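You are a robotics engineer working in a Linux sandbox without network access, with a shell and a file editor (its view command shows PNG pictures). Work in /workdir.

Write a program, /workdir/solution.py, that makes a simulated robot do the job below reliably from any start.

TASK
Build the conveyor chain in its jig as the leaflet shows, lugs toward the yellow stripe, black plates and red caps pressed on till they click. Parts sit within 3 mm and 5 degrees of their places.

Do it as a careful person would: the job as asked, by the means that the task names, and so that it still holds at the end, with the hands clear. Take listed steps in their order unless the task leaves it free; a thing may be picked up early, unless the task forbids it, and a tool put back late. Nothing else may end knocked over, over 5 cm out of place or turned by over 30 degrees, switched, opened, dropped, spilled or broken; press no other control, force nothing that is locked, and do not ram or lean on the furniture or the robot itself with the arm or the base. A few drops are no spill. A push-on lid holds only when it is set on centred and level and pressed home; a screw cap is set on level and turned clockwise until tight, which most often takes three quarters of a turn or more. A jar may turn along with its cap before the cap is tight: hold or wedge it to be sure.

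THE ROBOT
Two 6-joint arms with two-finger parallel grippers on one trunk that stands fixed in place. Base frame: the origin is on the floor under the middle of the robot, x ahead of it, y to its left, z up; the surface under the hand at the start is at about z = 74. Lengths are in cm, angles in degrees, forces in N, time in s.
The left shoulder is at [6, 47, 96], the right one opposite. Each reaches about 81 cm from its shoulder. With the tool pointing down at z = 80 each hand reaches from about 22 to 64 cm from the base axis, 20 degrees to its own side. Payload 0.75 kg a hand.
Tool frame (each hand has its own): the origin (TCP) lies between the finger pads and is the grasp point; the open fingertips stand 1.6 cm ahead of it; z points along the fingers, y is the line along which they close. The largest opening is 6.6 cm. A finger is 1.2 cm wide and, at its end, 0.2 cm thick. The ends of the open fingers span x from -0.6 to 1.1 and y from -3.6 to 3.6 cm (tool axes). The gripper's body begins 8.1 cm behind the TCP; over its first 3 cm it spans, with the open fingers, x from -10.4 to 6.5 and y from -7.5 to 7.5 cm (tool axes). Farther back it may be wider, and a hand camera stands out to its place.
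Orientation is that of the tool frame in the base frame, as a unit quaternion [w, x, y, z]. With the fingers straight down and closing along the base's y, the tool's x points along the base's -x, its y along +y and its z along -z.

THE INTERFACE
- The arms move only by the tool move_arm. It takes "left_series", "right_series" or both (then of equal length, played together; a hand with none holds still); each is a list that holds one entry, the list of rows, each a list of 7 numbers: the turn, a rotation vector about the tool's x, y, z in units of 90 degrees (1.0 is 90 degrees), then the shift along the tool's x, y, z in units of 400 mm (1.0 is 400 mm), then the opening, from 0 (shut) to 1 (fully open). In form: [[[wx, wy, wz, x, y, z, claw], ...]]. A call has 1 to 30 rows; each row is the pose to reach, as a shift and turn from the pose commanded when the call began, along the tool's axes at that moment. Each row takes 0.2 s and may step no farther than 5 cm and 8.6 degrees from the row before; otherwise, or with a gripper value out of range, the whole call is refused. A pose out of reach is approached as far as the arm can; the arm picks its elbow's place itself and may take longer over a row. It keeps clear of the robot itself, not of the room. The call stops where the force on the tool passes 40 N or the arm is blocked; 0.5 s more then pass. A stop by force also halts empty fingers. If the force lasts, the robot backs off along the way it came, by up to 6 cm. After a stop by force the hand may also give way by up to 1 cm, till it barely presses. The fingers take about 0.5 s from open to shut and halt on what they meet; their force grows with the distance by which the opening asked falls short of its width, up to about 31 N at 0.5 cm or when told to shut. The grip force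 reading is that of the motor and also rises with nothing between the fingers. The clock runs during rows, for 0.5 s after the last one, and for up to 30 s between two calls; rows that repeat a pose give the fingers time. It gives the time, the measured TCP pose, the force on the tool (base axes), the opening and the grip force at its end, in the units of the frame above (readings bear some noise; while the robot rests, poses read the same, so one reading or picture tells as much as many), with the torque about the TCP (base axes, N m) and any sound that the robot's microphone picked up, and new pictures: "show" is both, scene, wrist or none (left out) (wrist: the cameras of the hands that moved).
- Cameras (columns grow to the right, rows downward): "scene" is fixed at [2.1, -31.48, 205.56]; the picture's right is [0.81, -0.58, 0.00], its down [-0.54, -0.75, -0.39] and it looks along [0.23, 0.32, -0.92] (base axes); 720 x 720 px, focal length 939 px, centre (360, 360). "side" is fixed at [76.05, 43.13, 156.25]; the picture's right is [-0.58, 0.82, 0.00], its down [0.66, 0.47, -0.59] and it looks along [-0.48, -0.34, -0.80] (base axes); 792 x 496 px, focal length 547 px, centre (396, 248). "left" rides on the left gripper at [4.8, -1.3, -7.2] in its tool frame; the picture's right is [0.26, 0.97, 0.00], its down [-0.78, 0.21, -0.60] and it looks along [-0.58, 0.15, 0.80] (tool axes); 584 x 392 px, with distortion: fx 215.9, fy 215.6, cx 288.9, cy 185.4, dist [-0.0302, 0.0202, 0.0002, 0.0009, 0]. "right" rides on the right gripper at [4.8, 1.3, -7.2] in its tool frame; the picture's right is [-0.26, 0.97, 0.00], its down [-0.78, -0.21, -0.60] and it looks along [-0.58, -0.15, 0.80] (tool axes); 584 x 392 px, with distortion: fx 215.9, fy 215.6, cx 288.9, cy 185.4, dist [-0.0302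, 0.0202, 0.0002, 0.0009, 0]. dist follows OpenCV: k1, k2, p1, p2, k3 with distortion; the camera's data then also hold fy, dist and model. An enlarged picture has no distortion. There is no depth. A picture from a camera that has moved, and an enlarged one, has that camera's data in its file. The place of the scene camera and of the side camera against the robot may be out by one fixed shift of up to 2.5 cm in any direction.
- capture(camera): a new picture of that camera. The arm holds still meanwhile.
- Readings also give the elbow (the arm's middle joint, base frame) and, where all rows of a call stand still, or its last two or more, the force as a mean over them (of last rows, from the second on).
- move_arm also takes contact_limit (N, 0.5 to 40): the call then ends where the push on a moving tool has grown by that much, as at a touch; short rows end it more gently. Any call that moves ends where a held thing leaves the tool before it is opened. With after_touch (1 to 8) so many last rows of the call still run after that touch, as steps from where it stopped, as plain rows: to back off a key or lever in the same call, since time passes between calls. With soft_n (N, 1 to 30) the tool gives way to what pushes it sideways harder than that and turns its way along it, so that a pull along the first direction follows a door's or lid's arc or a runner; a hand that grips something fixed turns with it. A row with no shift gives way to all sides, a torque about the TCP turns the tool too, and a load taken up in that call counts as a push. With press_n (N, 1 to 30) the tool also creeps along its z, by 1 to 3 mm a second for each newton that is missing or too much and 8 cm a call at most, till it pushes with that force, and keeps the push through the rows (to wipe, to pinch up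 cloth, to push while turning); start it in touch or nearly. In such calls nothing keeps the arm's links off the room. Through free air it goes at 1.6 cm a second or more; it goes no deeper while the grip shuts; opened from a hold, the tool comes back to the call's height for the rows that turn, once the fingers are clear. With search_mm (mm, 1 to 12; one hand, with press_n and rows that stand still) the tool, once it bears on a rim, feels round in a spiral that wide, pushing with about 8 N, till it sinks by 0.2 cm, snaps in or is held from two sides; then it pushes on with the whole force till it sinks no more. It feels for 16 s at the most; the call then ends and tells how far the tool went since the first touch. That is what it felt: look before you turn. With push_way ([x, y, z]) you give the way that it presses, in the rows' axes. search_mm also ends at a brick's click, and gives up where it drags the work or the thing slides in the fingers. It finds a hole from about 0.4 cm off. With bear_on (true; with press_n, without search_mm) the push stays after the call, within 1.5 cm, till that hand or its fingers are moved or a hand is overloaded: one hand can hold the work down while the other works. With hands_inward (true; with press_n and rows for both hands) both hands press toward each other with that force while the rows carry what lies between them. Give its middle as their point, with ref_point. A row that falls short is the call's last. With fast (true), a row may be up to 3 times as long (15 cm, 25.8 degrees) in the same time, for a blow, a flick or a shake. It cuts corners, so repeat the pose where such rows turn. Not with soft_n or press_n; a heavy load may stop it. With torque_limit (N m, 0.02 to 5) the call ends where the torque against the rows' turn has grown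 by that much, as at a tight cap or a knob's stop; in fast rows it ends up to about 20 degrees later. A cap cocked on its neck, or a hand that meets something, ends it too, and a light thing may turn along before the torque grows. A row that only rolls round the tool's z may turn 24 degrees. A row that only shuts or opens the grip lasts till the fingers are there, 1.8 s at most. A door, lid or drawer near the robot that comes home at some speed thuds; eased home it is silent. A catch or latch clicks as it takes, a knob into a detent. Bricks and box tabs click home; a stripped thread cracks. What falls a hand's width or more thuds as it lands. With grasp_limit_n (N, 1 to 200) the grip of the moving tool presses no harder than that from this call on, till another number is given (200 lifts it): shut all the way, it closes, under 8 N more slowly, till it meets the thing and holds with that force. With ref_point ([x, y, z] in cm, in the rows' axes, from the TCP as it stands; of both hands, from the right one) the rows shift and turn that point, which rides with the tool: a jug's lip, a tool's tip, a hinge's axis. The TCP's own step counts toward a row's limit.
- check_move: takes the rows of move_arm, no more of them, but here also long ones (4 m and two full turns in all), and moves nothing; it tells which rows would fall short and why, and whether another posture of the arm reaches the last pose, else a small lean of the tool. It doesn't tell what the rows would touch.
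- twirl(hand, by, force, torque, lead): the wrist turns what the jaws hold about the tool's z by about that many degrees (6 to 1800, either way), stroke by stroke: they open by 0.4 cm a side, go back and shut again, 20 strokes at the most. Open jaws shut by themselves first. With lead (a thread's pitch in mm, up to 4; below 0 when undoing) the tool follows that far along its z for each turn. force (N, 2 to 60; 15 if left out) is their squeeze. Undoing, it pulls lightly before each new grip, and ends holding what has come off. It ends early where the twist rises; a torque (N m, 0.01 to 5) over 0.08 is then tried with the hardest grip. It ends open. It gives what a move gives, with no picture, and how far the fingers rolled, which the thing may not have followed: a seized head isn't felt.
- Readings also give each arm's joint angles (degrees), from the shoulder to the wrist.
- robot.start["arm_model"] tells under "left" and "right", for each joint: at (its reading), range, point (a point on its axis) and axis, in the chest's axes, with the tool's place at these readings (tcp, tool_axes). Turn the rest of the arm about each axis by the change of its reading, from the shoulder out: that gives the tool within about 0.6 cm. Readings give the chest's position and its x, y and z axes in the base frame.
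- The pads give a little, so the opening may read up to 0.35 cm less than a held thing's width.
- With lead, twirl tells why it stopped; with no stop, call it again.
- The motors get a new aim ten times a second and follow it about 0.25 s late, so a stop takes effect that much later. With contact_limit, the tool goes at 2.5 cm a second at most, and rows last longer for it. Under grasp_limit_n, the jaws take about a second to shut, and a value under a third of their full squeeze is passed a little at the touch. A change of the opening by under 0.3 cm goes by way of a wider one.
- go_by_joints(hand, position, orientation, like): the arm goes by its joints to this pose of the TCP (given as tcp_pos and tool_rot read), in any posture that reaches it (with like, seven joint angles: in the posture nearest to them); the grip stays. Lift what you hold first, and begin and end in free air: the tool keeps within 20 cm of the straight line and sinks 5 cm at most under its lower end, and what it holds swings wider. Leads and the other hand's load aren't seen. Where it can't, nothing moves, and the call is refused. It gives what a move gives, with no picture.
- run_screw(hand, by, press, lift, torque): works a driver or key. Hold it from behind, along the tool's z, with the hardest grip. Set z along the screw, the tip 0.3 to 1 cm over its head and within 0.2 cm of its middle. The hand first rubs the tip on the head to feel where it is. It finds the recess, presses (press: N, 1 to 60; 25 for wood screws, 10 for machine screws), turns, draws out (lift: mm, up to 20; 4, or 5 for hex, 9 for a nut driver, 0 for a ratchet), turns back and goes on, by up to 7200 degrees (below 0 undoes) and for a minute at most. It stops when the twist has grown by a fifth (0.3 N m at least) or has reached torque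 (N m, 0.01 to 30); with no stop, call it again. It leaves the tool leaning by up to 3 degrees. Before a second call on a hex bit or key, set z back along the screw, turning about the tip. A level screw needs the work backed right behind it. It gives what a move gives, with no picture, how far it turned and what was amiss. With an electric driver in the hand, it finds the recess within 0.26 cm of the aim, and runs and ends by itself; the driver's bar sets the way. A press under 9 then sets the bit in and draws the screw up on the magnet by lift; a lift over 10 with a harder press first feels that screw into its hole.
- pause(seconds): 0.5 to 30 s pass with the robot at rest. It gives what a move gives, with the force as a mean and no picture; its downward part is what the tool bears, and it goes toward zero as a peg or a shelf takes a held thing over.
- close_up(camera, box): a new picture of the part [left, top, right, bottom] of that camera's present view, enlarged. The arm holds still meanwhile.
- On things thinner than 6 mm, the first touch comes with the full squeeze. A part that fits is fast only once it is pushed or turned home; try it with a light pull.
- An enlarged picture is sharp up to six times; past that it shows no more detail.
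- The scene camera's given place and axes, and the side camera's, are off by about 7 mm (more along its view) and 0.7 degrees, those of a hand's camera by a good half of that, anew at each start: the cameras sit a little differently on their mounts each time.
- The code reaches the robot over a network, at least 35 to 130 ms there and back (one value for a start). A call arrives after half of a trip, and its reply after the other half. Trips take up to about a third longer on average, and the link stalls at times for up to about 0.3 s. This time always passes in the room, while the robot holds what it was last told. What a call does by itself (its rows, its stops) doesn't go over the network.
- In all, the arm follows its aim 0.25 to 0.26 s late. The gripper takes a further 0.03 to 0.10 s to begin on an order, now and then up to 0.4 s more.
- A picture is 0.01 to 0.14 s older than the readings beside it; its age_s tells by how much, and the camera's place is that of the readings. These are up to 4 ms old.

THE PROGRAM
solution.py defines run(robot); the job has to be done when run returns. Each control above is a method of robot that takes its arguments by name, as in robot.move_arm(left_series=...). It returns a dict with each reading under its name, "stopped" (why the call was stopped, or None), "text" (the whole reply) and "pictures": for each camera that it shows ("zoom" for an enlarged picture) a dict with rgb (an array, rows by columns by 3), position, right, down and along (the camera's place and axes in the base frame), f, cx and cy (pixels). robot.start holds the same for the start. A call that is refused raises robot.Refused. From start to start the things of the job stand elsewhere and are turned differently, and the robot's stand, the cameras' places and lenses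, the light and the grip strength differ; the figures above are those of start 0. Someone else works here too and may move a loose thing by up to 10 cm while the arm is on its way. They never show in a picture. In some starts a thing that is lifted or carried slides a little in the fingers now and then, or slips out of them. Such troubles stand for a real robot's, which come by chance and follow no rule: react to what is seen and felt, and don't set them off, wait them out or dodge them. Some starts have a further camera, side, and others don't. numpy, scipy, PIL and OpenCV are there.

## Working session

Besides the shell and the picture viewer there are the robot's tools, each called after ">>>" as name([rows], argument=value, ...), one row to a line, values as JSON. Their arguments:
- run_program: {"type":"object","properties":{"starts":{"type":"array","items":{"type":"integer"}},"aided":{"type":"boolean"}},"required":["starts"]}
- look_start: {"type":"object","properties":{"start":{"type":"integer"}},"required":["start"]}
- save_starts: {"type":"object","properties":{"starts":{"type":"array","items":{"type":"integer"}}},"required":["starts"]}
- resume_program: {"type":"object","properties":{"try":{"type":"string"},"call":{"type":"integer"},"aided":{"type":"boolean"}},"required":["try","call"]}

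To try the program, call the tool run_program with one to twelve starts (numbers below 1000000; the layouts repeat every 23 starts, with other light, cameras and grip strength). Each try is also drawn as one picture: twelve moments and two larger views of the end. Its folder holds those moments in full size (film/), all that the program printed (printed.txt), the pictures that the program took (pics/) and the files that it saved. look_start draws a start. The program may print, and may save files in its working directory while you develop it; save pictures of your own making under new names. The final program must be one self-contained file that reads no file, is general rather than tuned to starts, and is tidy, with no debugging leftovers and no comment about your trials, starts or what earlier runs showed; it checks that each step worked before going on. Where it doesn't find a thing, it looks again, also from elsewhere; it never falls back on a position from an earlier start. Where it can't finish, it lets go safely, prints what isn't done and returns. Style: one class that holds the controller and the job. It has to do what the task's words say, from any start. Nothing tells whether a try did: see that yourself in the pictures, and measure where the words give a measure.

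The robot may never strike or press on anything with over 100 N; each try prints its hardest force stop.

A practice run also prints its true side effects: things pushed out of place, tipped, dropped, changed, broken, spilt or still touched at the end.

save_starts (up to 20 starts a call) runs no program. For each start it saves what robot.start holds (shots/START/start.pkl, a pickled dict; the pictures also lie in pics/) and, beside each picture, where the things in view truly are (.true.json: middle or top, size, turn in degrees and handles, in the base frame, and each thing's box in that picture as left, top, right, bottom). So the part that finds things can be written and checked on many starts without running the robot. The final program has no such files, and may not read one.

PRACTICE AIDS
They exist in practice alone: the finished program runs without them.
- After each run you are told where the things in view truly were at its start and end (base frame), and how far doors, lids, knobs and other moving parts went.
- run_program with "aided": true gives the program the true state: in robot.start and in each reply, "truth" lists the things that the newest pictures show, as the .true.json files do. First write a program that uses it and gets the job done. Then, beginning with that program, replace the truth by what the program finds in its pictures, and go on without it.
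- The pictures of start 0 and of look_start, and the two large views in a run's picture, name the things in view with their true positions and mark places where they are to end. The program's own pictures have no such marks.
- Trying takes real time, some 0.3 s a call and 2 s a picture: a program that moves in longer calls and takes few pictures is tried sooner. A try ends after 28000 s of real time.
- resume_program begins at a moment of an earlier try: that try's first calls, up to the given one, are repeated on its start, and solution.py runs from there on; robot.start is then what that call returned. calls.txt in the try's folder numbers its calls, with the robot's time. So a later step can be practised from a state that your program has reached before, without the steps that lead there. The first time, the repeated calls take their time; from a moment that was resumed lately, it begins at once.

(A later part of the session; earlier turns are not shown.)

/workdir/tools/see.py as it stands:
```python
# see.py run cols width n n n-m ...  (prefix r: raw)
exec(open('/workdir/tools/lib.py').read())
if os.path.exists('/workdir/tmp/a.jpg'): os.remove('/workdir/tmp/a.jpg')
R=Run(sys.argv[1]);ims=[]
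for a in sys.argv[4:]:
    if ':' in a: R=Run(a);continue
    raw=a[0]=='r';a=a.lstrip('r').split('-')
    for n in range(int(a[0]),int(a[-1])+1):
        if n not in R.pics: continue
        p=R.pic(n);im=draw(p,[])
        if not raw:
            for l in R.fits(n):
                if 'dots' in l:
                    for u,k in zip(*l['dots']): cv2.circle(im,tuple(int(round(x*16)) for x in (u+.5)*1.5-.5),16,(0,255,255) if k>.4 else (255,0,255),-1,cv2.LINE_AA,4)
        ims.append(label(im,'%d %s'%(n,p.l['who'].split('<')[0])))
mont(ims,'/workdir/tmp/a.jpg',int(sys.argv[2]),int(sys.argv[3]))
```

```bash
cd /workdir && python3 tools/see.py 018:5 3 520 r202 018:2 0 && cp tmp/a.jpg tmp/b.jpg; grep FOUND runs/018_start2/log.txt | grep -E 'bush|black'; grep FOUND runs/018_start8/log.txt | grep -E 'bush|black'; for s in 2 8; do grep -E 'fit (bush|black).*identify<scan<survey' runs/018_start$s/log.txt | head -40 | awk 'NR%2==0' | sed 's/identify<scan<survey//; s/<.*//; s/  */ /g' | paste - - | cut -c1-150; done
```

```text
[105] FOUND black plate (31.45 33.66 74.00 y-16.4 t0.0)
[105] FOUND black plate (65.59 40.17 73.54 y-12.5 t2.9)
[105] FOUND black plate (59.67 40.10 75.33 y-78.7 t2.4)
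[105] FOUND black plate (65.14 39.62 74.39 y-11.6 t4.9)
[105] FOUND bush link (35.55 50.15 74.00 y-91.6 t0.0)
[105] FOUND black plate (34.75 40.52 74.22 y57.8 t4.0)
[105] FOUND bush link (27.63 47.67 74.00 y-67.2 t0.0)
[111] FOUND bush link (22.63 23.74 74.00 y77.1 t0.0)
[111] FOUND black plate (31.56 34.05 74.00 y-89.4 t0.0)
[111] FOUND black plate (51.11 26.62 74.00 y22.6 t0.0)
[111] FOUND black plate (53.69 32.07 73.57 y13.9 t6.4)
[111] FOUND black plate (53.58 31.64 74.05 y14.0 t6.1)
[111] FOUND black plate (40.53 38.73 75.36 y62.5 t3.4)
[111] FOUND bush link (29.43 45.52 74.00 y-95.3 t0.0)
[24] fit bush link s=0.17 n=308 (18.09 -8.09 73.40 y-90.4 t8.5) 	[24] fit black plate s=0.34 n=123 (18.12 -8.06 73.69 y-90.4 t0.5) 
[25] fit bush link s=0.19 n=308 (18.17 2.39 73.50 y89.6 t6.5) 	[25] fit black plate s=0.40 n=111 (18.19 2.17 73.80 y89.6 t0.5) 
[26] fit bush link s=0.17 n=308 (18.14 -0.80 73.51 y-90.4 t9.0) 	[26] fit black plate s=0.14 n=111 (18.04 -1.22 73.62 y-93.9 t0.9) 
[51] fit bush link s=0.16 n=308 (18.12 -23.17 76.04 y-90.3 t11.5) 	[51] fit black plate s=0.28 n=121 (18.17 -23.54 76.08 y-90.6 t2.3) 
[74] fit bush link s=0.40 n=308 (31.58 33.81 73.47 y-17.8 t16.0) 	[74] fit black plate s=0.94 n=124 (31.45 33.66 73.85 y-16.4 t1.7) 
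[75] fit bush link s=0.19 n=302 (18.14 35.02 74.00 y-90.7 t9.4) 	[75] fit black plate s=0.39 n=123 (18.18 35.10 74.26 y-90.6 t2.5) 
[76] fit bush link s=0.09 n=303 (17.84 21.97 73.65 y84.8 t6.6) 	[76] fit black plate s=0.42 n=119 (18.03 21.85 74.30 y89.2 t1.1) 
[77] fit bush link s=0.10 n=308 (17.90 24.23 75.52 y83.0 t4.7) 	[77] fit black plate s=0.13 n=119 (17.88 24.49 73.74 y84.9 t0.8) 
[78] fit bush link s=0.12 n=293 (18.01 36.80 74.63 y83.4 t2.8) 	[78] fit black plate s=0.37 n=124 (18.20 37.15 74.30 y89.4 t1.3) 
[79] fit bush link s=0.20 n=302 (18.08 29.42 74.01 y-90.7 t7.8) 	[79] fit black plate s=0.39 n=122 (18.11 29.84 74.31 y-90.8 t2.1) 
[25] fit bush link s=0.10 n=308 (18.16 -2.52 73.77 y-82.4 t5.3) 	[25] fit black plate s=0.39 n=115 (18.14 -2.29 72.66 y-88.2 t0.5) 
[26] fit bush link s=0.17 n=308 (18.70 -12.56 73.14 y-88.1 t8.6) 	[26] fit black plate s=0.37 n=122 (18.74 -12.86 73.48 y-88.1 t2.1) 
[27] fit bush link s=0.10 n=284 (18.29 -6.01 73.92 y-93.2 t1.3) 	[27] fit black plate s=0.28 n=111 (18.33 -5.89 74.73 y-88.2 t0.8) 
[28] fit bush link s=0.17 n=308 (18.56 -8.06 73.27 y-88.1 t6.0) 	[28] fit black plate s=0.34 n=115 (18.48 -8.05 76.76 y-88.1 t1.1) 
[29] fit bush link s=0.18 n=308 (18.30 -0.38 73.24 y-88.2 t8.4) 	[29] fit black plate s=0.14 n=121 (18.25 -0.57 74.41 y-90.6 t1.4) 
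[50] fit bush link s=0.19 n=308 (19.10 -27.65 73.57 y-88.3 t6.2) 	[50] fit black plate s=0.38 n=119 (19.12 -27.71 73.88 y-88.2 t0.1) 
[51] fit bush link s=0.18 n=308 (18.98 -23.56 73.64 y-88.2 t4.9) 	[51] fit black plate s=0.36 n=121 (18.99 -23.63 73.90 y-88.2 t0.9) 
[74] fit bush link s=0.61 n=308 (22.63 23.74 73.95 y77.1 t2.0) 	[74] fit black plate s=0.75 n=122 (22.62 23.73 74.04 y77.0 t2.4) 
[75] fit bush link s=0.12 n=303 (17.32 30.51 74.67 y-94.2 t6.2) 	[75] fit black plate s=0.39 n=123 (17.15 31.62 71.97 y-88.5 t0.9) 
[76] fit bush link s=0.07 n=308 (17.76 17.60 73.97 y-92.3 t3.3) 	[76] fit black plate s=0.41 n=120 (17.49 17.15 71.97 y-88.6 t1.1) 
```

```bash
cd /workdir && for s in 2 8; do grep -E 'fit (bush|black).*identify<scan<survey' runs/018_start$s/log.txt | awk 'NR%2==0' | sed 's/identify<scan<survey//; s/<.*//; s/  */ /g' | paste - - | grep -E 's=0.[5-9]' | head -8| cut -c1-150; done; ls runs/018_start5/film | head -3; python3 tools/see.py 018:5 3 520 r202-205 018:2 r73 r89-93 
```

```text
[74] fit bush link s=0.40 n=308 (31.58 33.81 73.47 y-17.8 t16.0) 	[74] fit black plate s=0.94 n=124 (31.45 33.66 73.85 y-16.4 t1.7) 
[87] fit bush link s=0.29 n=275 (66.01 40.52 72.73 y-14.9 t2.8) 	[87] fit black plate s=0.87 n=124 (65.59 40.17 73.54 y-12.5 t2.9) 
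[94] fit bush link s=0.37 n=308 (60.04 39.99 74.34 y-80.8 t14.5) 	[94] fit black plate s=0.90 n=124 (59.67 40.10 75.33 y-78.7 t2.4) 
[95] fit bush link s=0.26 n=300 (66.32 39.23 71.61 y-10.9 t9.9) 	[95] fit black plate s=0.86 n=123 (65.14 39.62 74.39 y-11.6 t4.9) 
[98] fit bush link s=0.66 n=308 (35.55 50.15 74.06 y-91.6 t2.0) 	[98] fit black plate s=0.83 n=122 (35.55 50.13 74.29 y-91.7 t4.2) 
[99] fit bush link s=0.35 n=224 (34.97 40.90 74.25 y58.5 t8.5) 	[99] fit black plate s=0.85 n=87 (34.75 40.52 74.22 y57.8 t4.0) 
[103] fit bush link s=0.63 n=308 (27.63 47.67 74.19 y-67.2 t2.4) 	[103] fit black plate s=0.85 n=121 (27.63 47.66 74.26 y-67.4 t3.4) 
[74] fit bush link s=0.61 n=308 (22.63 23.74 73.95 y77.1 t2.0) 	[74] fit black plate s=0.75 n=122 (22.62 23.73 74.04 y77.0 t2.4) 
[79] fit bush link s=0.43 n=286 (31.69 34.19 73.50 y-89.0 t3.4) 	[79] fit black plate s=0.66 n=123 (31.56 34.05 73.84 y-89.4 t1.8) 
[87] fit bush link s=0.29 n=297 (50.93 26.55 73.80 y22.0 t8.1) 	[87] fit black plate s=0.89 n=123 (51.11 26.62 73.85 y22.6 t1.5) 
[88] fit bush link s=0.21 n=285 (53.90 32.06 73.75 y11.4 t7.9) 	[88] fit black plate s=0.73 n=124 (53.69 32.07 73.57 y13.9 t6.4) 
[95] fit bush link s=0.32 n=284 (53.96 32.31 72.15 y9.0 t18.3) 	[95] fit black plate s=0.79 n=123 (53.58 31.64 74.05 y14.0 t6.1) 
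[103] fit bush link s=0.44 n=284 (40.57 38.70 75.35 y62.1 t10.9) 	[103] fit black plate s=0.94 n=119 (40.53 38.73 75.36 y62.5 t3.4) 
[109] fit bush link s=0.65 n=308 (29.43 45.52 73.86 y-95.3 t2.2) 	[109] fit black plate s=0.73 n=122 (29.43 45.51 73.95 y-95.2 t2.2) 
00_0s.png
01_36s.png
02_73s.png
```

View /workdir/tmp/a.jpg

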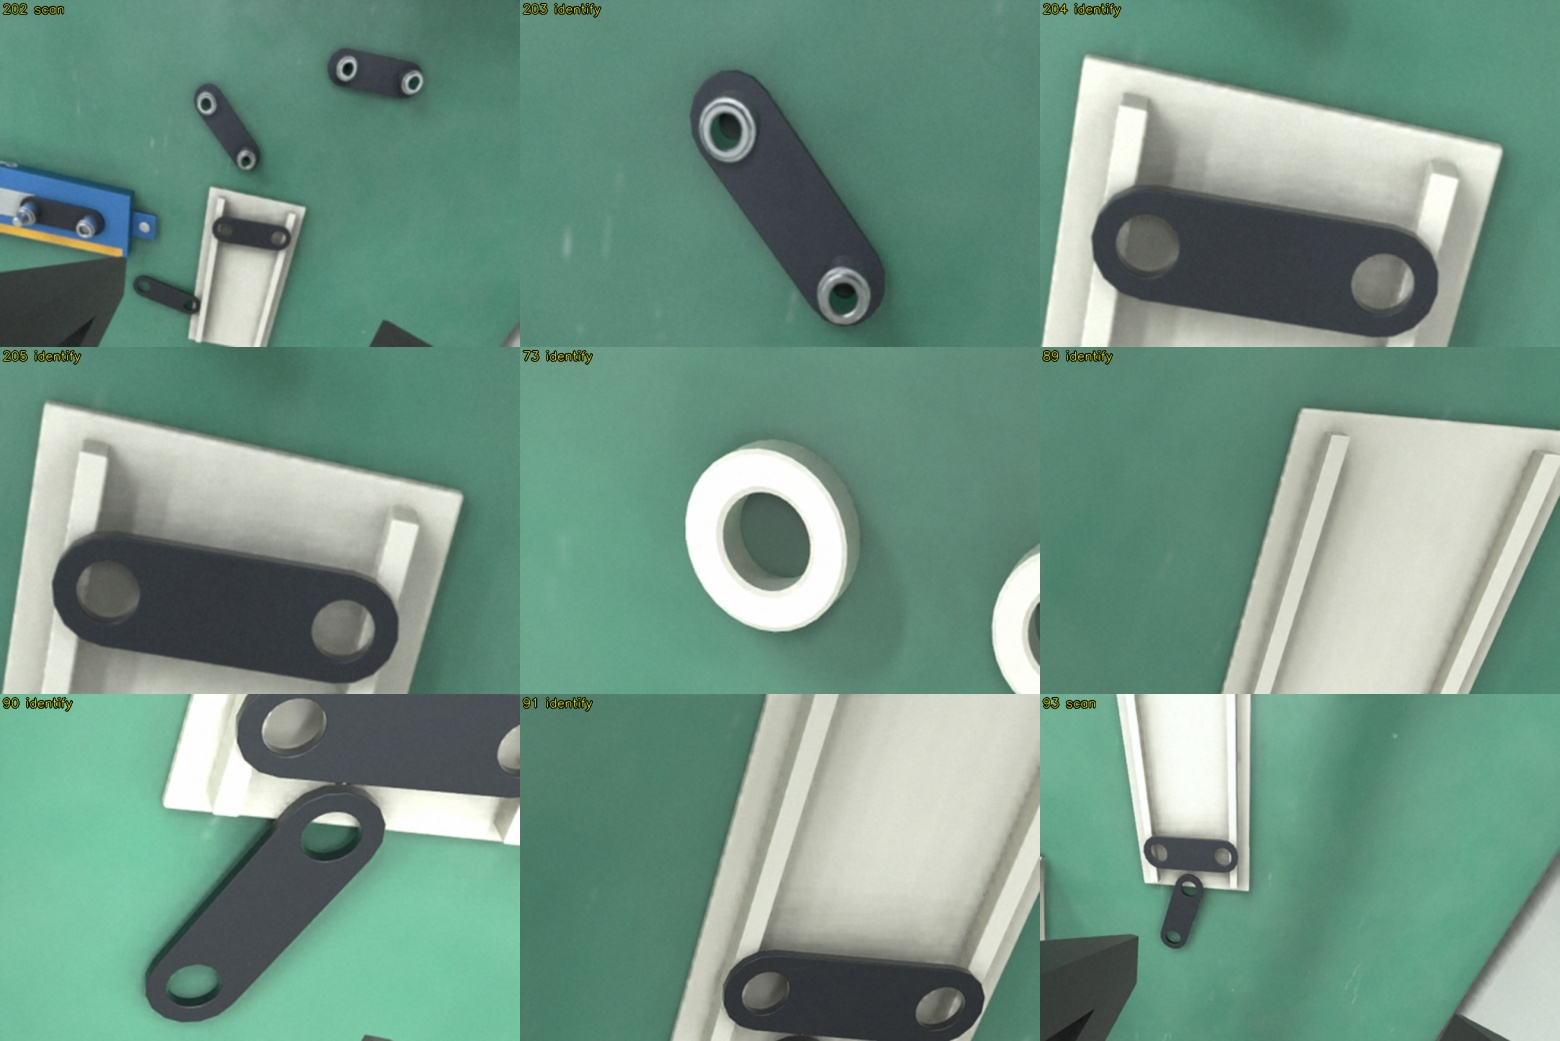

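```bash
cd /workdir && ls && wc -l src/*.py tools/*.py
```

```text
lg
mk
pics
rs
runs
shots
sm
solution.py
src
start0
tmp
tools
   21 src/00_head.py
   66 src/10_geom.py
  112 src/20_shape.py
  127 src/30_parts.py
  160 src/40_fit.py
   46 src/45_search.py
  120 src/50_arm.py
   82 src/55_kinds.py
  235 src/60_class.py
   62 src/65_scan.py
   58 src/70_plan.py
  146 src/75_handle.py
  105 src/80_job.py
   82 tools/dev.py
    8 tools/ed.py
   41 tools/exlib.py
   42 tools/geo.py
   12 tools/grips.py
   31 tools/kin.py
   59 tools/lib.py
   15 tools/mont.py
    4 tools/mv.py
   16 tools/see.py
 1650 total
```

```bash
cd /workdir && cat src/00_head.py src/10_geom.py src/20_shape.py src/30_parts.py src/40_fit.py src/45_search.py
```

```text
"""Builds the conveyor chain in its jig. Lengths are in cm."""
from contextlib import suppress
from itertools import product
from types import SimpleNamespace

import cv2
import numpy as np
from numpy.linalg import inv, norm
from scipy.spatial import ConvexHull
from scipy.spatial.transform import Rotation

TABLE = 74.0
WORK_AREA = np.array([[17.0, -50.0], [80.0, 62.0]])
PITCH = 5.08
SHEET = 0.4
JIG_HEIGHT = 2.0
FULL_OPENING = 6.6
FINGERTIP = 1.6
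EDGE_NOISE = 1.5


# ---------------------------------------------------------------- poses

UP = np.array([0.0, 0.0, 1.0])


def unit(v):
    return v / (norm(v, axis=-1, keepdims=True) + 1e-12)


def turn(vector):
    """Rotation matrix of a rotation vector in radians."""
    return cv2.Rodrigues(np.array(vector, float))[0]


def turn_of(matrix):
    return Rotation.from_matrix(matrix).as_rotvec()


def pose(position=(0, 0, 0), axes=None, yaw=0.0):
    """A 4 x 4 pose, turned by yaw degrees about the vertical."""
    out = np.eye(4)
    out[:3, :3] = turn(UP * np.radians(yaw)) @ (np.eye(3) if axes is None else axes)
    out[:3, 3] = position
    return out


def carry(frame, points):
    return np.asarray(points, float) @ frame[:3, :3].T + frame[:3, 3]


def shifted(frame, by):
    return pose(by) @ frame


def nudged(frame, step, pivot):
    """The frame turned by step[:3] about the pivot, then shifted by step[3:]."""
    axes = turn(step[:3])
    return pose(pivot - axes @ pivot + step[3:], axes) @ frame


def gap(goal, frame):
    """The turn and the shift that take the frame to the goal."""
    return np.r_[turn_of(goal[:3, :3] @ frame[:3, :3].T), goal[:3, 3] - frame[:3, 3]]


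def yaw_of(frame):
    return np.degrees(np.arctan2(frame[1, 0], frame[0, 0]))


def tilt_of(frame):
    return np.degrees(np.arccos(np.clip(frame[2, 2], -1, 1)))


def wrap(degrees, period=360.0):
    return (degrees + period / 2) % period - period / 2


def spread(degrees, cm):
    """The covariance of a pose whose three turns and three shifts have these deviations."""
    return np.diag(np.r_[np.radians(degrees) * np.ones(3), cm * np.ones(3)] ** 2)


def least_at(costs):
    return np.unravel_index(costs.argmin(), costs.shape)


# ---------------------------------------------------------------- edge models

# What an edge looks like: how log(r, g, b) changes on leaving the face that it bounds.
NONE, ANY, DARK, LIGHT, RED, BLUE, YELLOW, STEEL = range(8)
CUES = unit(np.array([[0, 0, 0], [0, 0, 0], [0.3, 1, 0.7], [-1, -0.4, -0.6], [-1, 0.7, 0.3],
                      [0.2, 0.8, -1], [-1, -0.2, 1], [-0.1, 0.8, -1]]))


def new_shape():
    """Edge samples, upright rods whose outline depends on the view, and convex solids that hide things."""
    return SimpleNamespace(edges=np.zeros((0, 15)), rods=np.zeros((0, 5)), solids=[])


def add_edge(shape, points, tangent, face, other, cues, lift=0.0):
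    """Samples of an edge that has `face` on its left. The cues are for it as an outline and as a crease."""
    rows = np.zeros((len(points), 15))
    rows[:, 0:3], rows[:, 3:6], rows[:, 6:9], rows[:, 9:12] = points, tangent, face, other
    rows[:, 12:14], rows[:, 14] = cues, lift
    shape.edges = np.vstack([shape.edges, rows])


def add_line(shape, a, b, face, other, cues, step=0.2):
    a, b = np.array(a, float), np.array(b, float)
    count = int(norm(b - a) / step + 0.77)
    if count and max(cues):
        add_edge(shape, a + np.outer((np.arange(count) + 0.5) / count, b - a), unit(b - a), face, other, cues)


def add_solid(shape, corners):
    planes = ConvexHull(corners).equations
    planes = planes[np.unique(planes.round(4) + 0.0, axis=0, return_index=True)[1]]
    shape.solids.append((planes, np.array(corners, float)))


def add_rim(shape, corners, z, cues, step=0.2, wall=1):
    """A level line or counter-clockwise polygon. wall: 1 for a top rim, -1 for a pocket's rim, 0 for paint."""
    corners = np.c_[corners, np.full(len(corners), z)][::-1 if wall < 0 else 1]
    for a, b in zip(corners, np.roll(corners, -1, 0) if len(corners) > 2 else corners[1:]):
        add_line(shape, a, b, UP, unit(np.cross(b - a, UP)) if wall else UP, cues, step)


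def add_prism(shape, corners, low, high, top=(NONE, NONE), foot=NONE, step=0.2):
    add_rim(shape, corners, high, top, step)
    base = np.c_[corners, np.full(len(corners), low)]
    for a, b in zip(base, np.roll(base, -1, 0)):
        add_line(shape, a, b, unit(np.cross(b - a, UP)), -UP, (foot, NONE), step)
    add_solid(shape, np.vstack([base, base + UP * (high - low)]))


def add_turned(shape, x, profile, step=0.15):
    """A turned piece. Its profile runs up the outside and in over the top: (radius, z, outline cue, crease cue)."""
    centre = np.array([x, 0.0, 0.0])
    top = max(point[1] for point in profile)
    path = np.array([(0.0, profile[0][1])] + [point[:2] for point in profile])
    normals = unit(np.diff(path, axis=0))[:, ::-1] * [1, -1]
    for (radius, z, *cues), below, above, after in zip(profile, normals, normals[1:], profile[1:]):
        if max(cues):
            out = circle(1.0, max(16, 4 * int(1.57 * radius / step + 0.77)))
            along = np.cross(UP, out)
            faces = [out * n[0] + UP * n[1] for n in (above, below)]
            if above[0] < -0.01:
                add_edge(shape, centre + out * radius + UP * z, -along, *faces[::-1], cues, top - z)
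            else:
                add_edge(shape, centre + out * radius + UP * z, along, *faces, cues)
        if above[0] > 0.99:
            heights = np.linspace(z + 0.1, after[1] - 0.1, int((after[1] - z) / step + 0.27))
            if cues[0] or after[2]:
                shape.rods = np.vstack([shape.rods] + [[x, 0, h, radius, after[2] or cues[0]] for h in heights])
            ring = centre + circle(radius, 12)
            add_solid(shape, np.vstack([ring + UP * z, ring + UP * after[1]]))


def add_shape(shape, part, frame, edges=True):
    """Adds another shape, which stands upright at the given pose."""
    if edges:
        rows, rods = part.edges.copy(), part.rods.copy()
        rows[:, :12] = (rows[:, :12].reshape(-1, 3) @ frame[:3, :3].T).reshape(-1, 12)
        rows[:, :3] += frame[:3, 3]
        rods[:, :3] = carry(frame, rods[:, :3])
        shape.edges, shape.rods = np.vstack([shape.edges, rows]), np.vstack([shape.rods, rods])
    shape.solids += solids_at(part, frame)


def solids_at(shape, frame):
    back = inv(frame)
    return [(planes @ back, carry(frame, corners)) for planes, corners in shape.solids]


def clearance(points, solids):
    """About how far each point is from the nearest solid or the room beneath one."""
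    least = np.full(np.shape(points)[:-1], np.inf)
    for planes, _ in solids:
        planes = planes[planes[:, 2] > -0.7]
        least = np.minimum(least, (points @ planes[:, :3].T + planes[:, 3]).max(-1))
    return least


def circle(radius, count):
    angles = np.arange(count) * 2 * np.pi / count
    return radius * np.c_[np.cos(angles), np.sin(angles), np.zeros(count)]


def oblong(x0, x1, y0, y1):
    return np.array([[x0, y0], [x1, y0], [x1, y1], [x0, y1]], float)


def link_outline(radius, x=0.0):
    angles = np.linspace(-np.pi / 2, np.pi / 2, 9)
    end = np.c_[PITCH / 2 + radius * np.cos(angles), radius * np.sin(angles)]
    return np.vstack([end, -end]) + [x, 0]


# ---------------------------------------------------------------- the things of the job

ENDS = (-PITCH / 2, PITCH / 2)
OUTLINE = link_outline(1.19)
TRAY_OUTLINE = oblong(-8.5, 8.5, -4.42, 4.42)
STRIPE = oblong(-15.52, 15.52, 2.1, 2.93)


def pin_link_shape():
    shape = new_shape()
    add_prism(shape, OUTLINE, 0, SHEET, (LIGHT, LIGHT))
    for x in ENDS:
        add_turned(shape, x, [(0.39, SHEET, NONE, NONE), (0.39, 4.01, ANY, ANY), (0.3, 4.1, NONE, NONE),
                              (0, 4.1, NONE, NONE)])
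    return shape


def bush_link_shape():
    shape = new_shape()
    add_prism(shape, OUTLINE, 0, SHEET, (DARK, NONE), DARK)
    for x in ENDS:
        add_turned(shape, x, [(0.745, SHEET, NONE, NONE), (0.745, 1.96, ANY, LIGHT), (0.63, 2.01, NONE, NONE),
                              (0.63, 2.34, LIGHT, LIGHT), (0.57, 2.4, NONE, NONE), (0.49, 2.4, NONE, NONE),
                              (0.44, 2.35, LIGHT, LIGHT), (0.44, 0, NONE, NONE)])
    return shape


def roller_shape():
    shape = new_shape()
    add_turned(shape, 0, [(1.43, 0.095, LIGHT, NONE), (1.43, 1.505, LIGHT, LIGHT), (1.335, 1.6, NONE, NONE),
                          (0.872, 1.6, NONE, NONE), (0.772, 1.49, LIGHT, LIGHT), (0.772, 0, NONE, NONE)])
    return shape


def black_plate_shape():
    shape = new_shape()
    add_prism(shape, OUTLINE, 0, SHEET, (DARK, NONE), DARK)
    for x in ENDS:
        add_rim(shape, circle(0.66, 24)[:, :2] + [x, 0], SHEET, (DARK, NONE), wall=-1)
    return shape


def lug_plate_shape():
    shape = new_shape()
    add_prism(shape, OUTLINE, 0, SHEET, (ANY, ANY))
    for x in ENDS:
        add_rim(shape, circle(0.428, 24)[:, :2] + [x, 0], SHEET, (ANY, ANY), wall=-1)
    add_prism(shape, oblong(-1.38, 1.38, 1.0, 2.18), 0, SHEET + 0.03)
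    add_prism(shape, oblong(-1.38, 1.38, 1.85, 2.18), 0, 1.98, (ANY, ANY))
    add_line(shape, (1.38, 1.25, SHEET), (1.38, 1.85, SHEET), UP, (1, 0, 0), (ANY, ANY))
    add_line(shape, (-1.38, 1.85, SHEET), (-1.38, 1.25, SHEET), UP, (-1, 0, 0), (ANY, ANY))
    return shape


def cap_shape():
    shape = new_shape()
    add_turned(shape, 0, [(0.75, 0, RED, NONE), (0.75, 1.01, RED, ANY), (0.6, 1.17, RED, NONE),
                          (0, 1.17, NONE, NONE)], 0.08)
    return shape


def jig_shape():
    """Its origin is the middle of its top, and the stripe lies toward +y."""
    shape = new_shape()
    add_prism(shape, oblong(-15.98, 15.98, -2.975, 2.975), -JIG_HEIGHT, 0, (BLUE, NONE), BLUE, 0.4)
    shape.edges = shape.edges[(shape.edges[:, 1] < 2) | (shape.edges[:, 2] < -0.5)]
    add_rim(shape, STRIPE, 0.02, (YELLOW, YELLOW), 0.3, wall=0)
    for side in (-1, 1):
        add_rim(shape, link_outline(1.23, side * PITCH), 0, (ANY, ANY), wall=-1)
        add_turned(shape, side * 2.5 * PITCH, [(0.385, 0, NONE, NONE), (0.385, 1.92, ANY, ANY),
                                               (0.3, 2.0, NONE, NONE), (0, 2.0, NONE, NONE)])
        add_prism(shape, side * oblong(15, 18.18, -1.17, 1.17), -JIG_HEIGHT, 0.45 - JIG_HEIGHT, (BLUE, NONE), BLUE, 0.3)
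    return shape


def tray_shape():
    shape = new_shape()
    add_prism(shape, TRAY_OUTLINE, 0, 0.4, (LIGHT, NONE), LIGHT, 0.3)
    for side in (-1, 1):
        add_prism(shape, side * oblong(-8, 8, 2.98, 3.58), 0.4, 1.4)
    return shape


def leaflet_shape():
    """Its origin is the middle of its bottom edge, and it leans back toward +x."""
    shape = new_shape()
    add_solid(shape, [(x, y, z) for x, z in ((0, -1), (0, 0), (15, 26), (20, -1)) for y in (-21.5, 21.5)])
    return shape


def block_solids(corners, low, high):
    shape = new_shape()
    add_prism(shape, corners, low, high)
    return shape.solids


def finger_point(width, side, across, outer, rise):
    """A point of a finger, `rise` above its tip; across runs from -1 to 1, outer from 0 (the pad) to 1."""
    return np.array([across * (0.501 + 0.277 * rise) - 0.081 * rise,
                     side * (width / 2 + 0.1 * rise + outer * (0.165 + 0.352 * rise)), FINGERTIP - rise])


def fingers_shape(width):
    shape = new_shape()
    ring = ((-1, 0), (1, 0), (1, 1), (-1, 1))
    for side in (-1, 1):
        tip, middle, root = (np.array([finger_point(width, side, *corner, rise) for corner in ring[::side]])
                             for rise in (0, 3.8, 7.1))
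        add_solid(shape, np.vstack([tip, root]))
        faces = unit(np.cross(middle - tip, np.roll(tip, -1, 0) - tip))
        for k in range(4):
            add_line(shape, tip[k], middle[k], faces[k], faces[k - 1], (DARK, NONE), 0.1)
            add_line(shape, tip[k - 1], tip[k], UP, faces[k - 1], (DARK, NONE), 0.06)
    return shape


def hand_points(opening, width):
    """Points on the hand as it shuts from an opening to a width, and the room that each of them needs."""
    points = [finger_point(apart, side, across, outer, rise) for rise in (0, 0.5, 1, 1.6, 2.4, 3.4, 4.6, 6, 8)
              for apart, outer in ((width + 0.1, 0), ((width + opening) / 2, 0.5), (opening, 1))
              for side in (-1, 1) for across in (-1, 0, 1)]
    points += [(x, y * side, z) for side in (-1, 0, 1)
               for x, y, z in ((6.5, 3, -7.2), (2.5, 7.5, -8.1), (-2.5, 7.5, -8.1), (-6.5, 3, -8.1), (-10.4, 3, -8.1))]
    points = np.array(points)
    return points, 0.3 + 0.15 * (FINGERTIP - points[:, 2])


# ---------------------------------------------------------------- fitting models to pictures

def new_picture(shot, camera):
    """An undistorted picture whose camera has the given pose."""
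    rgb = cv2.GaussianBlur(shot["rgb"].astype(np.float32), (0, 0), 0.7)
    return SimpleNamespace(rgb=rgb, f=shot["f"], centre=np.array([shot["cx"], shot["cy"]]) - 0.5,
                           size=np.array(rgb.shape[1::-1]), camera=camera)


def camera_of(shot):
    axes = np.array([shot["right"], shot["down"], shot["along"]]).T
    return pose(shot["position"], Rotation.from_matrix(axes).as_matrix())


def project(picture, points):
    local = (np.asarray(points) - picture.camera[:3, 3]) @ picture.camera[:3, :3]
    return local[..., :2] / np.maximum(local[..., 2:], 0.1) * picture.f + picture.centre


def sample(image, pixels):
    pixels = pixels.astype(np.float32)
    return cv2.remap(image, pixels[..., 0], pixels[..., 1], cv2.INTER_LINEAR, borderMode=cv2.BORDER_REPLICATE)


def hidden(points, eye, solids, margin):
    """Which points have a solid, grown by the margin, between them and the eye."""
    out = np.zeros(len(points), bool)
    for planes, _ in solids:
        start = points @ planes[:, :3].T + planes[:, 3] - margin
        rate = planes[:, :3] @ eye + planes[:, 3] - margin - start
        cross = -start / np.where(np.abs(rate) < 1e-9, 1e-9, rate)
        enter = np.where(rate < 0, cross, 0).max(1, initial=0)
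        leave = np.where(rate >= 0, cross, 1).min(1, initial=1)
        out |= enter < leave
    return out


def all_edges(shape, eye):
    """Points, tangents, outward directions, cues and lifts of a shape's edges, seen from an eye in its frame."""
    points, tangent, face, other = (shape.edges[:, k:k + 3] for k in (0, 3, 6, 9))
    sight = unit(eye - points)
    facing = ((sight * face).sum(1) > 0).astype(int) + ((sight * other).sum(1) > 0)
    cues = np.choose(facing, [NONE, shape.edges[:, 12], shape.edges[:, 13]])
    parts = [(points, tangent, np.cross(tangent, face), cues, shape.edges[:, 14])]
    axis, radius = shape.rods[:, :3], shape.rods[:, 3:4]
    level = (eye - axis) * [1, 1, 0]
    lean = np.minimum(radius / (norm(level, axis=1, keepdims=True) + 1e-9), 1)
    for side in (-1, 1):
        out = unit(level) * lean + side * np.cross(UP, unit(level)) * np.sqrt(1 - lean ** 2)
        parts.append((axis + out * radius, np.tile(UP, (len(axis), 1)), out,
                      shape.rods[:, 4] * (lean[:, 0] < 0.5), np.zeros(len(axis))))
    return [np.concatenate(column) for column in zip(*parts)]


def visible_edges(shape, frame, picture, hiders=()):
    """The edge samples of a shape that show in a picture, with their pixels and outward normals."""
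    eye = picture.camera[:3, 3]
    own_eye = carry(inv(frame), eye)
    own, tangent, out, cues, lift = all_edges(shape, own_eye)
    points = carry(frame, own)
    pixels = project(picture, points)
    index = np.flatnonzero((cues > 0) & (pixels > 3).all(1) & (pixels < picture.size - 4).all(1))
    index = index[~hidden(own[index] + np.outer(lift[index], UP), own_eye, shape.solids, -0.02)]
    index = index[~hidden(points[index], eye, hiders, 0.06)]
    along = unit(project(picture, carry(frame, own[index] + 0.01 * tangent[index])) - pixels[index])
    away = project(picture, carry(frame, own[index] + 0.01 * out[index])) - pixels[index]
    normals = along[:, ::-1] * [1, -1]
    normals *= np.where((normals * away).sum(1) < 0, -1, 1)[:, None]
    return SimpleNamespace(index=index, points=points[index], pixels=pixels[index], normals=normals,
                           cues=cues[index].astype(int))


def edge_worth(inner, outer, cues):
    """The size of a colour step, and from 0 to 1 how well it suits the cue."""
    size = norm(outer - inner, axis=-1)
    change = np.log((outer + 12) / (inner + 12))
    contrast = norm(change, axis=-1)
    agreement = np.where(cues == ANY, 1, (change * CUES[cues]).sum(-1) / (contrast + 1e-6))
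    worth = np.clip(agreement * 3, 0, 1) * contrast ** 2 / (contrast ** 2 + 0.01) * size ** 2 / (size ** 2 + 30)
    return size, worth


def edges_near(picture, seen, reach):
    """For each sample, the offsets along its normal and the worth of the best few edges within reach."""
    steps = np.arange(-reach - 2, reach + 3)
    line = seen.pixels[:, None] + steps[None, :, None] * seen.normals[:, None]
    along = (seen.normals[:, ::-1] * [1, -1])[:, None]
    profile = sum(sample(picture.rgb, line + k * along) for k in (-1.2, 0, 1.2)) / 3
    size, worth = edge_worth(profile[:, :-2], profile[:, 2:], seen.cues[:, None])
    before, here, after = size[:, :-2], size[:, 1:-1], size[:, 2:]
    worth = worth[:, 1:-1] * ((here >= before) & (here > after))
    offsets = steps[2:-2] + np.clip(0.5 * (after - before) / np.maximum(2 * here - before - after, 1e-6), -0.5, 0.5)
    best = np.argsort(-worth, axis=1)[:, :5]
    return np.take_along_axis(offsets, best, 1), np.take_along_axis(worth, best, 1)


def edge_rates(picture, seen, pivot):
    """Pixels by which each sample moves along its normal for a unit turn about the pivot or a unit shift."""
    local = (seen.points - picture.camera[:3, 3]) @ picture.camera[:3, :3]
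    rate = np.c_[seen.normals, -(seen.normals * local[:, :2]).sum(1) / local[:, 2]] * picture.f / local[:, 2:]
    rate = rate @ picture.camera[:3, :3].T
    return np.c_[np.cross(seen.points - pivot, rate), rate]


def fit(shape, guess, pictures, doubt, reach=8, hiders=(), pivot=None, start=None):
    """Moves a shape from the guess, which has the given doubt about the pivot, onto the pictures' edges.

    Gives its pose, the share of its visible edges that were found, their count, and the information
    that the pictures hold about the pose.
    """
    pivot = guess[:3, 3] if pivot is None else pivot
    frame = guess if start is None else start
    prior = inv(doubt)
    found = SimpleNamespace(pose=frame, score=0.0, count=0, information=np.zeros((6, 6)))
    for width in (reach, max(reach // 2, 3), 3):
        views = [(picture, visible_edges(shape, frame, picture, hiders)) for picture in pictures]
        views = [(picture, seen) for picture, seen in views if len(seen.index)]
        if not views:
            return found
        at = carry(frame @ inv(guess), pivot)
        so_far = np.r_[gap(frame, guess)[:3], at - pivot]
        offsets, worth = map(np.vstack, zip(*[edges_near(picture, seen, width) for picture, seen in views]))
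        rates = np.vstack([edge_rates(picture, seen, at) for picture, seen in views])
        step = np.zeros(6)
        for blur in np.geomspace(width / 2, max(width / 8, 0.7), 8):
            misses = offsets - (rates @ step)[:, None]
            votes = worth ** 2 * np.exp(-0.5 * (misses / blur) ** 2)
            votes /= votes.sum(1, keepdims=True) + 0.15
            noise = EDGE_NOISE ** 2 + blur ** 2
            information = rates.T @ (rates * votes.sum(1)[:, None]) / noise
            step = np.linalg.solve(information + prior, rates.T @ (votes * offsets).sum(1) / noise - prior @ so_far)
        frame = nudged(frame, step, at)
    hits = (worth * np.exp(-0.5 * ((offsets - (rates @ step)[:, None]) / 1.1) ** 2)).max(1)
    return SimpleNamespace(pose=frame, score=float(hits.mean()), count=len(hits), information=information)


def slide(shape, guess, picture, reach, hiders=(), yaws=(0,)):
    """The guess, turned by one of the yaws and slid across the view by up to reach pixels, where it suits best."""
    stride = max(1.5, reach / 14)
    soft = cv2.GaussianBlur(picture.rgb, (0, 0), 0.5 * stride)
    ticks = np.arange(-reach, reach + 0.1, stride)
    shifts = np.stack(np.meshgrid(ticks, ticks), -1).reshape(-1, 2)
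    best, frame = -1.0, guess
    for yaw in yaws:
        turned = nudged(guess, np.r_[UP * np.radians(yaw), 0, 0, 0], guess[:3, 3])
        seen = visible_edges(shape, turned, picture, hiders)
        if len(seen.index) < 10:
            continue
        some = slice(None, None, len(seen.index) // 160 + 1)
        spots, across = seen.pixels[some, None] + shifts, seen.normals[some, None] * stride
        worth = edge_worth(sample(soft, spots - across), sample(soft, spots + across), seen.cues[some, None])[1]
        scores = (worth ** 2).mean(0) * (1 - 0.1 * (shifts ** 2).sum(1) / reach ** 2)
        if scores.max() > best:
            best = scores.max()
            middle = seen.pixels.mean(0) - picture.centre
            rays = unit(np.c_[[middle, middle + shifts[scores.argmax()]], [picture.f] * 2]) @ picture.camera[:3, :3].T
            frame = nudged(turned, np.r_[np.cross(*rays), 0, 0, 0], picture.camera[:3, 3])
    return frame


# ---------------------------------------------------------------- searching pictures for outlines

def new_template(height, scale, swing, *lines):
    """Level lines, each (corners, cue), to be sought at that many pixels a cm, turned by up to `swing` either way."""
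    shape = new_shape()
    for corners, cue in lines:
        add_rim(shape, corners, 0, (cue, cue), 7 / scale)
    points = shape.edges[:, :3] * scale
    radius = norm(points, axis=1).max()
    yaws = np.linspace(-swing, swing, int(np.radians(swing) * radius * 0.8) + 1, endpoint=False)
    return SimpleNamespace(height=height, scale=scale, yaws=yaws, points=points, margin=int(radius) + 2,
                           normals=np.degrees(np.arctan2(shape.edges[:, 10], shape.edges[:, 9])),
                           cues=shape.edges[:, 12].astype(int))


def search(template, picture, area, least):
    """Yields the likely poses of an outline within an area of the table, best first."""
    border = template.margin / template.scale
    ticks = [np.arange(low - border, high + border, 1 / template.scale) for low, high in area.T]
    pixels = project(picture, np.stack(np.broadcast_arrays(ticks[0][:, None], ticks[1], TABLE + template.height), -1))
    in_view = ((pixels > 0) & (pixels < picture.size - 1)).all(-1)
    plan = cv2.GaussianBlur(sample(picture.rgb, pixels), (0, 0), 0.7)
    grid = np.indices(in_view.shape)[::-1].transpose(1, 2, 0)
    maps = {}
    for sector, across in enumerate(circle(1.2, 12)[:, 1::-1]):
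        for cue in set(template.cues):
            maps[sector, cue] = edge_worth(sample(plan, grid - across), sample(plan, grid + across), cue)
    strongest = np.max([size for size, _ in maps.values()], axis=0) + 1e-6
    for key, (size, worth) in maps.items():
        worth = (worth * np.clip(size / strongest * 4 - 2.5, 0, 1) * in_view).astype(np.float32)
        maps[key] = np.pad(cv2.GaussianBlur(cv2.dilate(worth, np.ones((3, 3))), (0, 0), 1.0), template.margin)
    best, best_yaw = np.zeros((2, *in_view.shape), np.float32)
    for yaw in template.yaws:
        total = np.zeros_like(best)
        spots = np.rint(carry(pose(yaw=yaw), template.points)).astype(int) + template.margin
        for (row, column, _), normal, cue in zip(spots, template.normals, template.cues):
            total += maps[round((normal + yaw) / 30) % 12, cue][row:row + len(ticks[0]), column:column + len(ticks[1])]
        best_yaw[total > best] = yaw
        best = np.maximum(best, total)
    best /= len(template.points)
    while best.max() > least:
        row, column = np.unravel_index(best.argmax(), best.shape)
        yield pose((ticks[0][row], ticks[1][column], TABLE), yaw=best_yaw[row, column])
        cv2.circle(best, (int(column), int(row)), max(12, template.margin // 2), 0, -1)
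```

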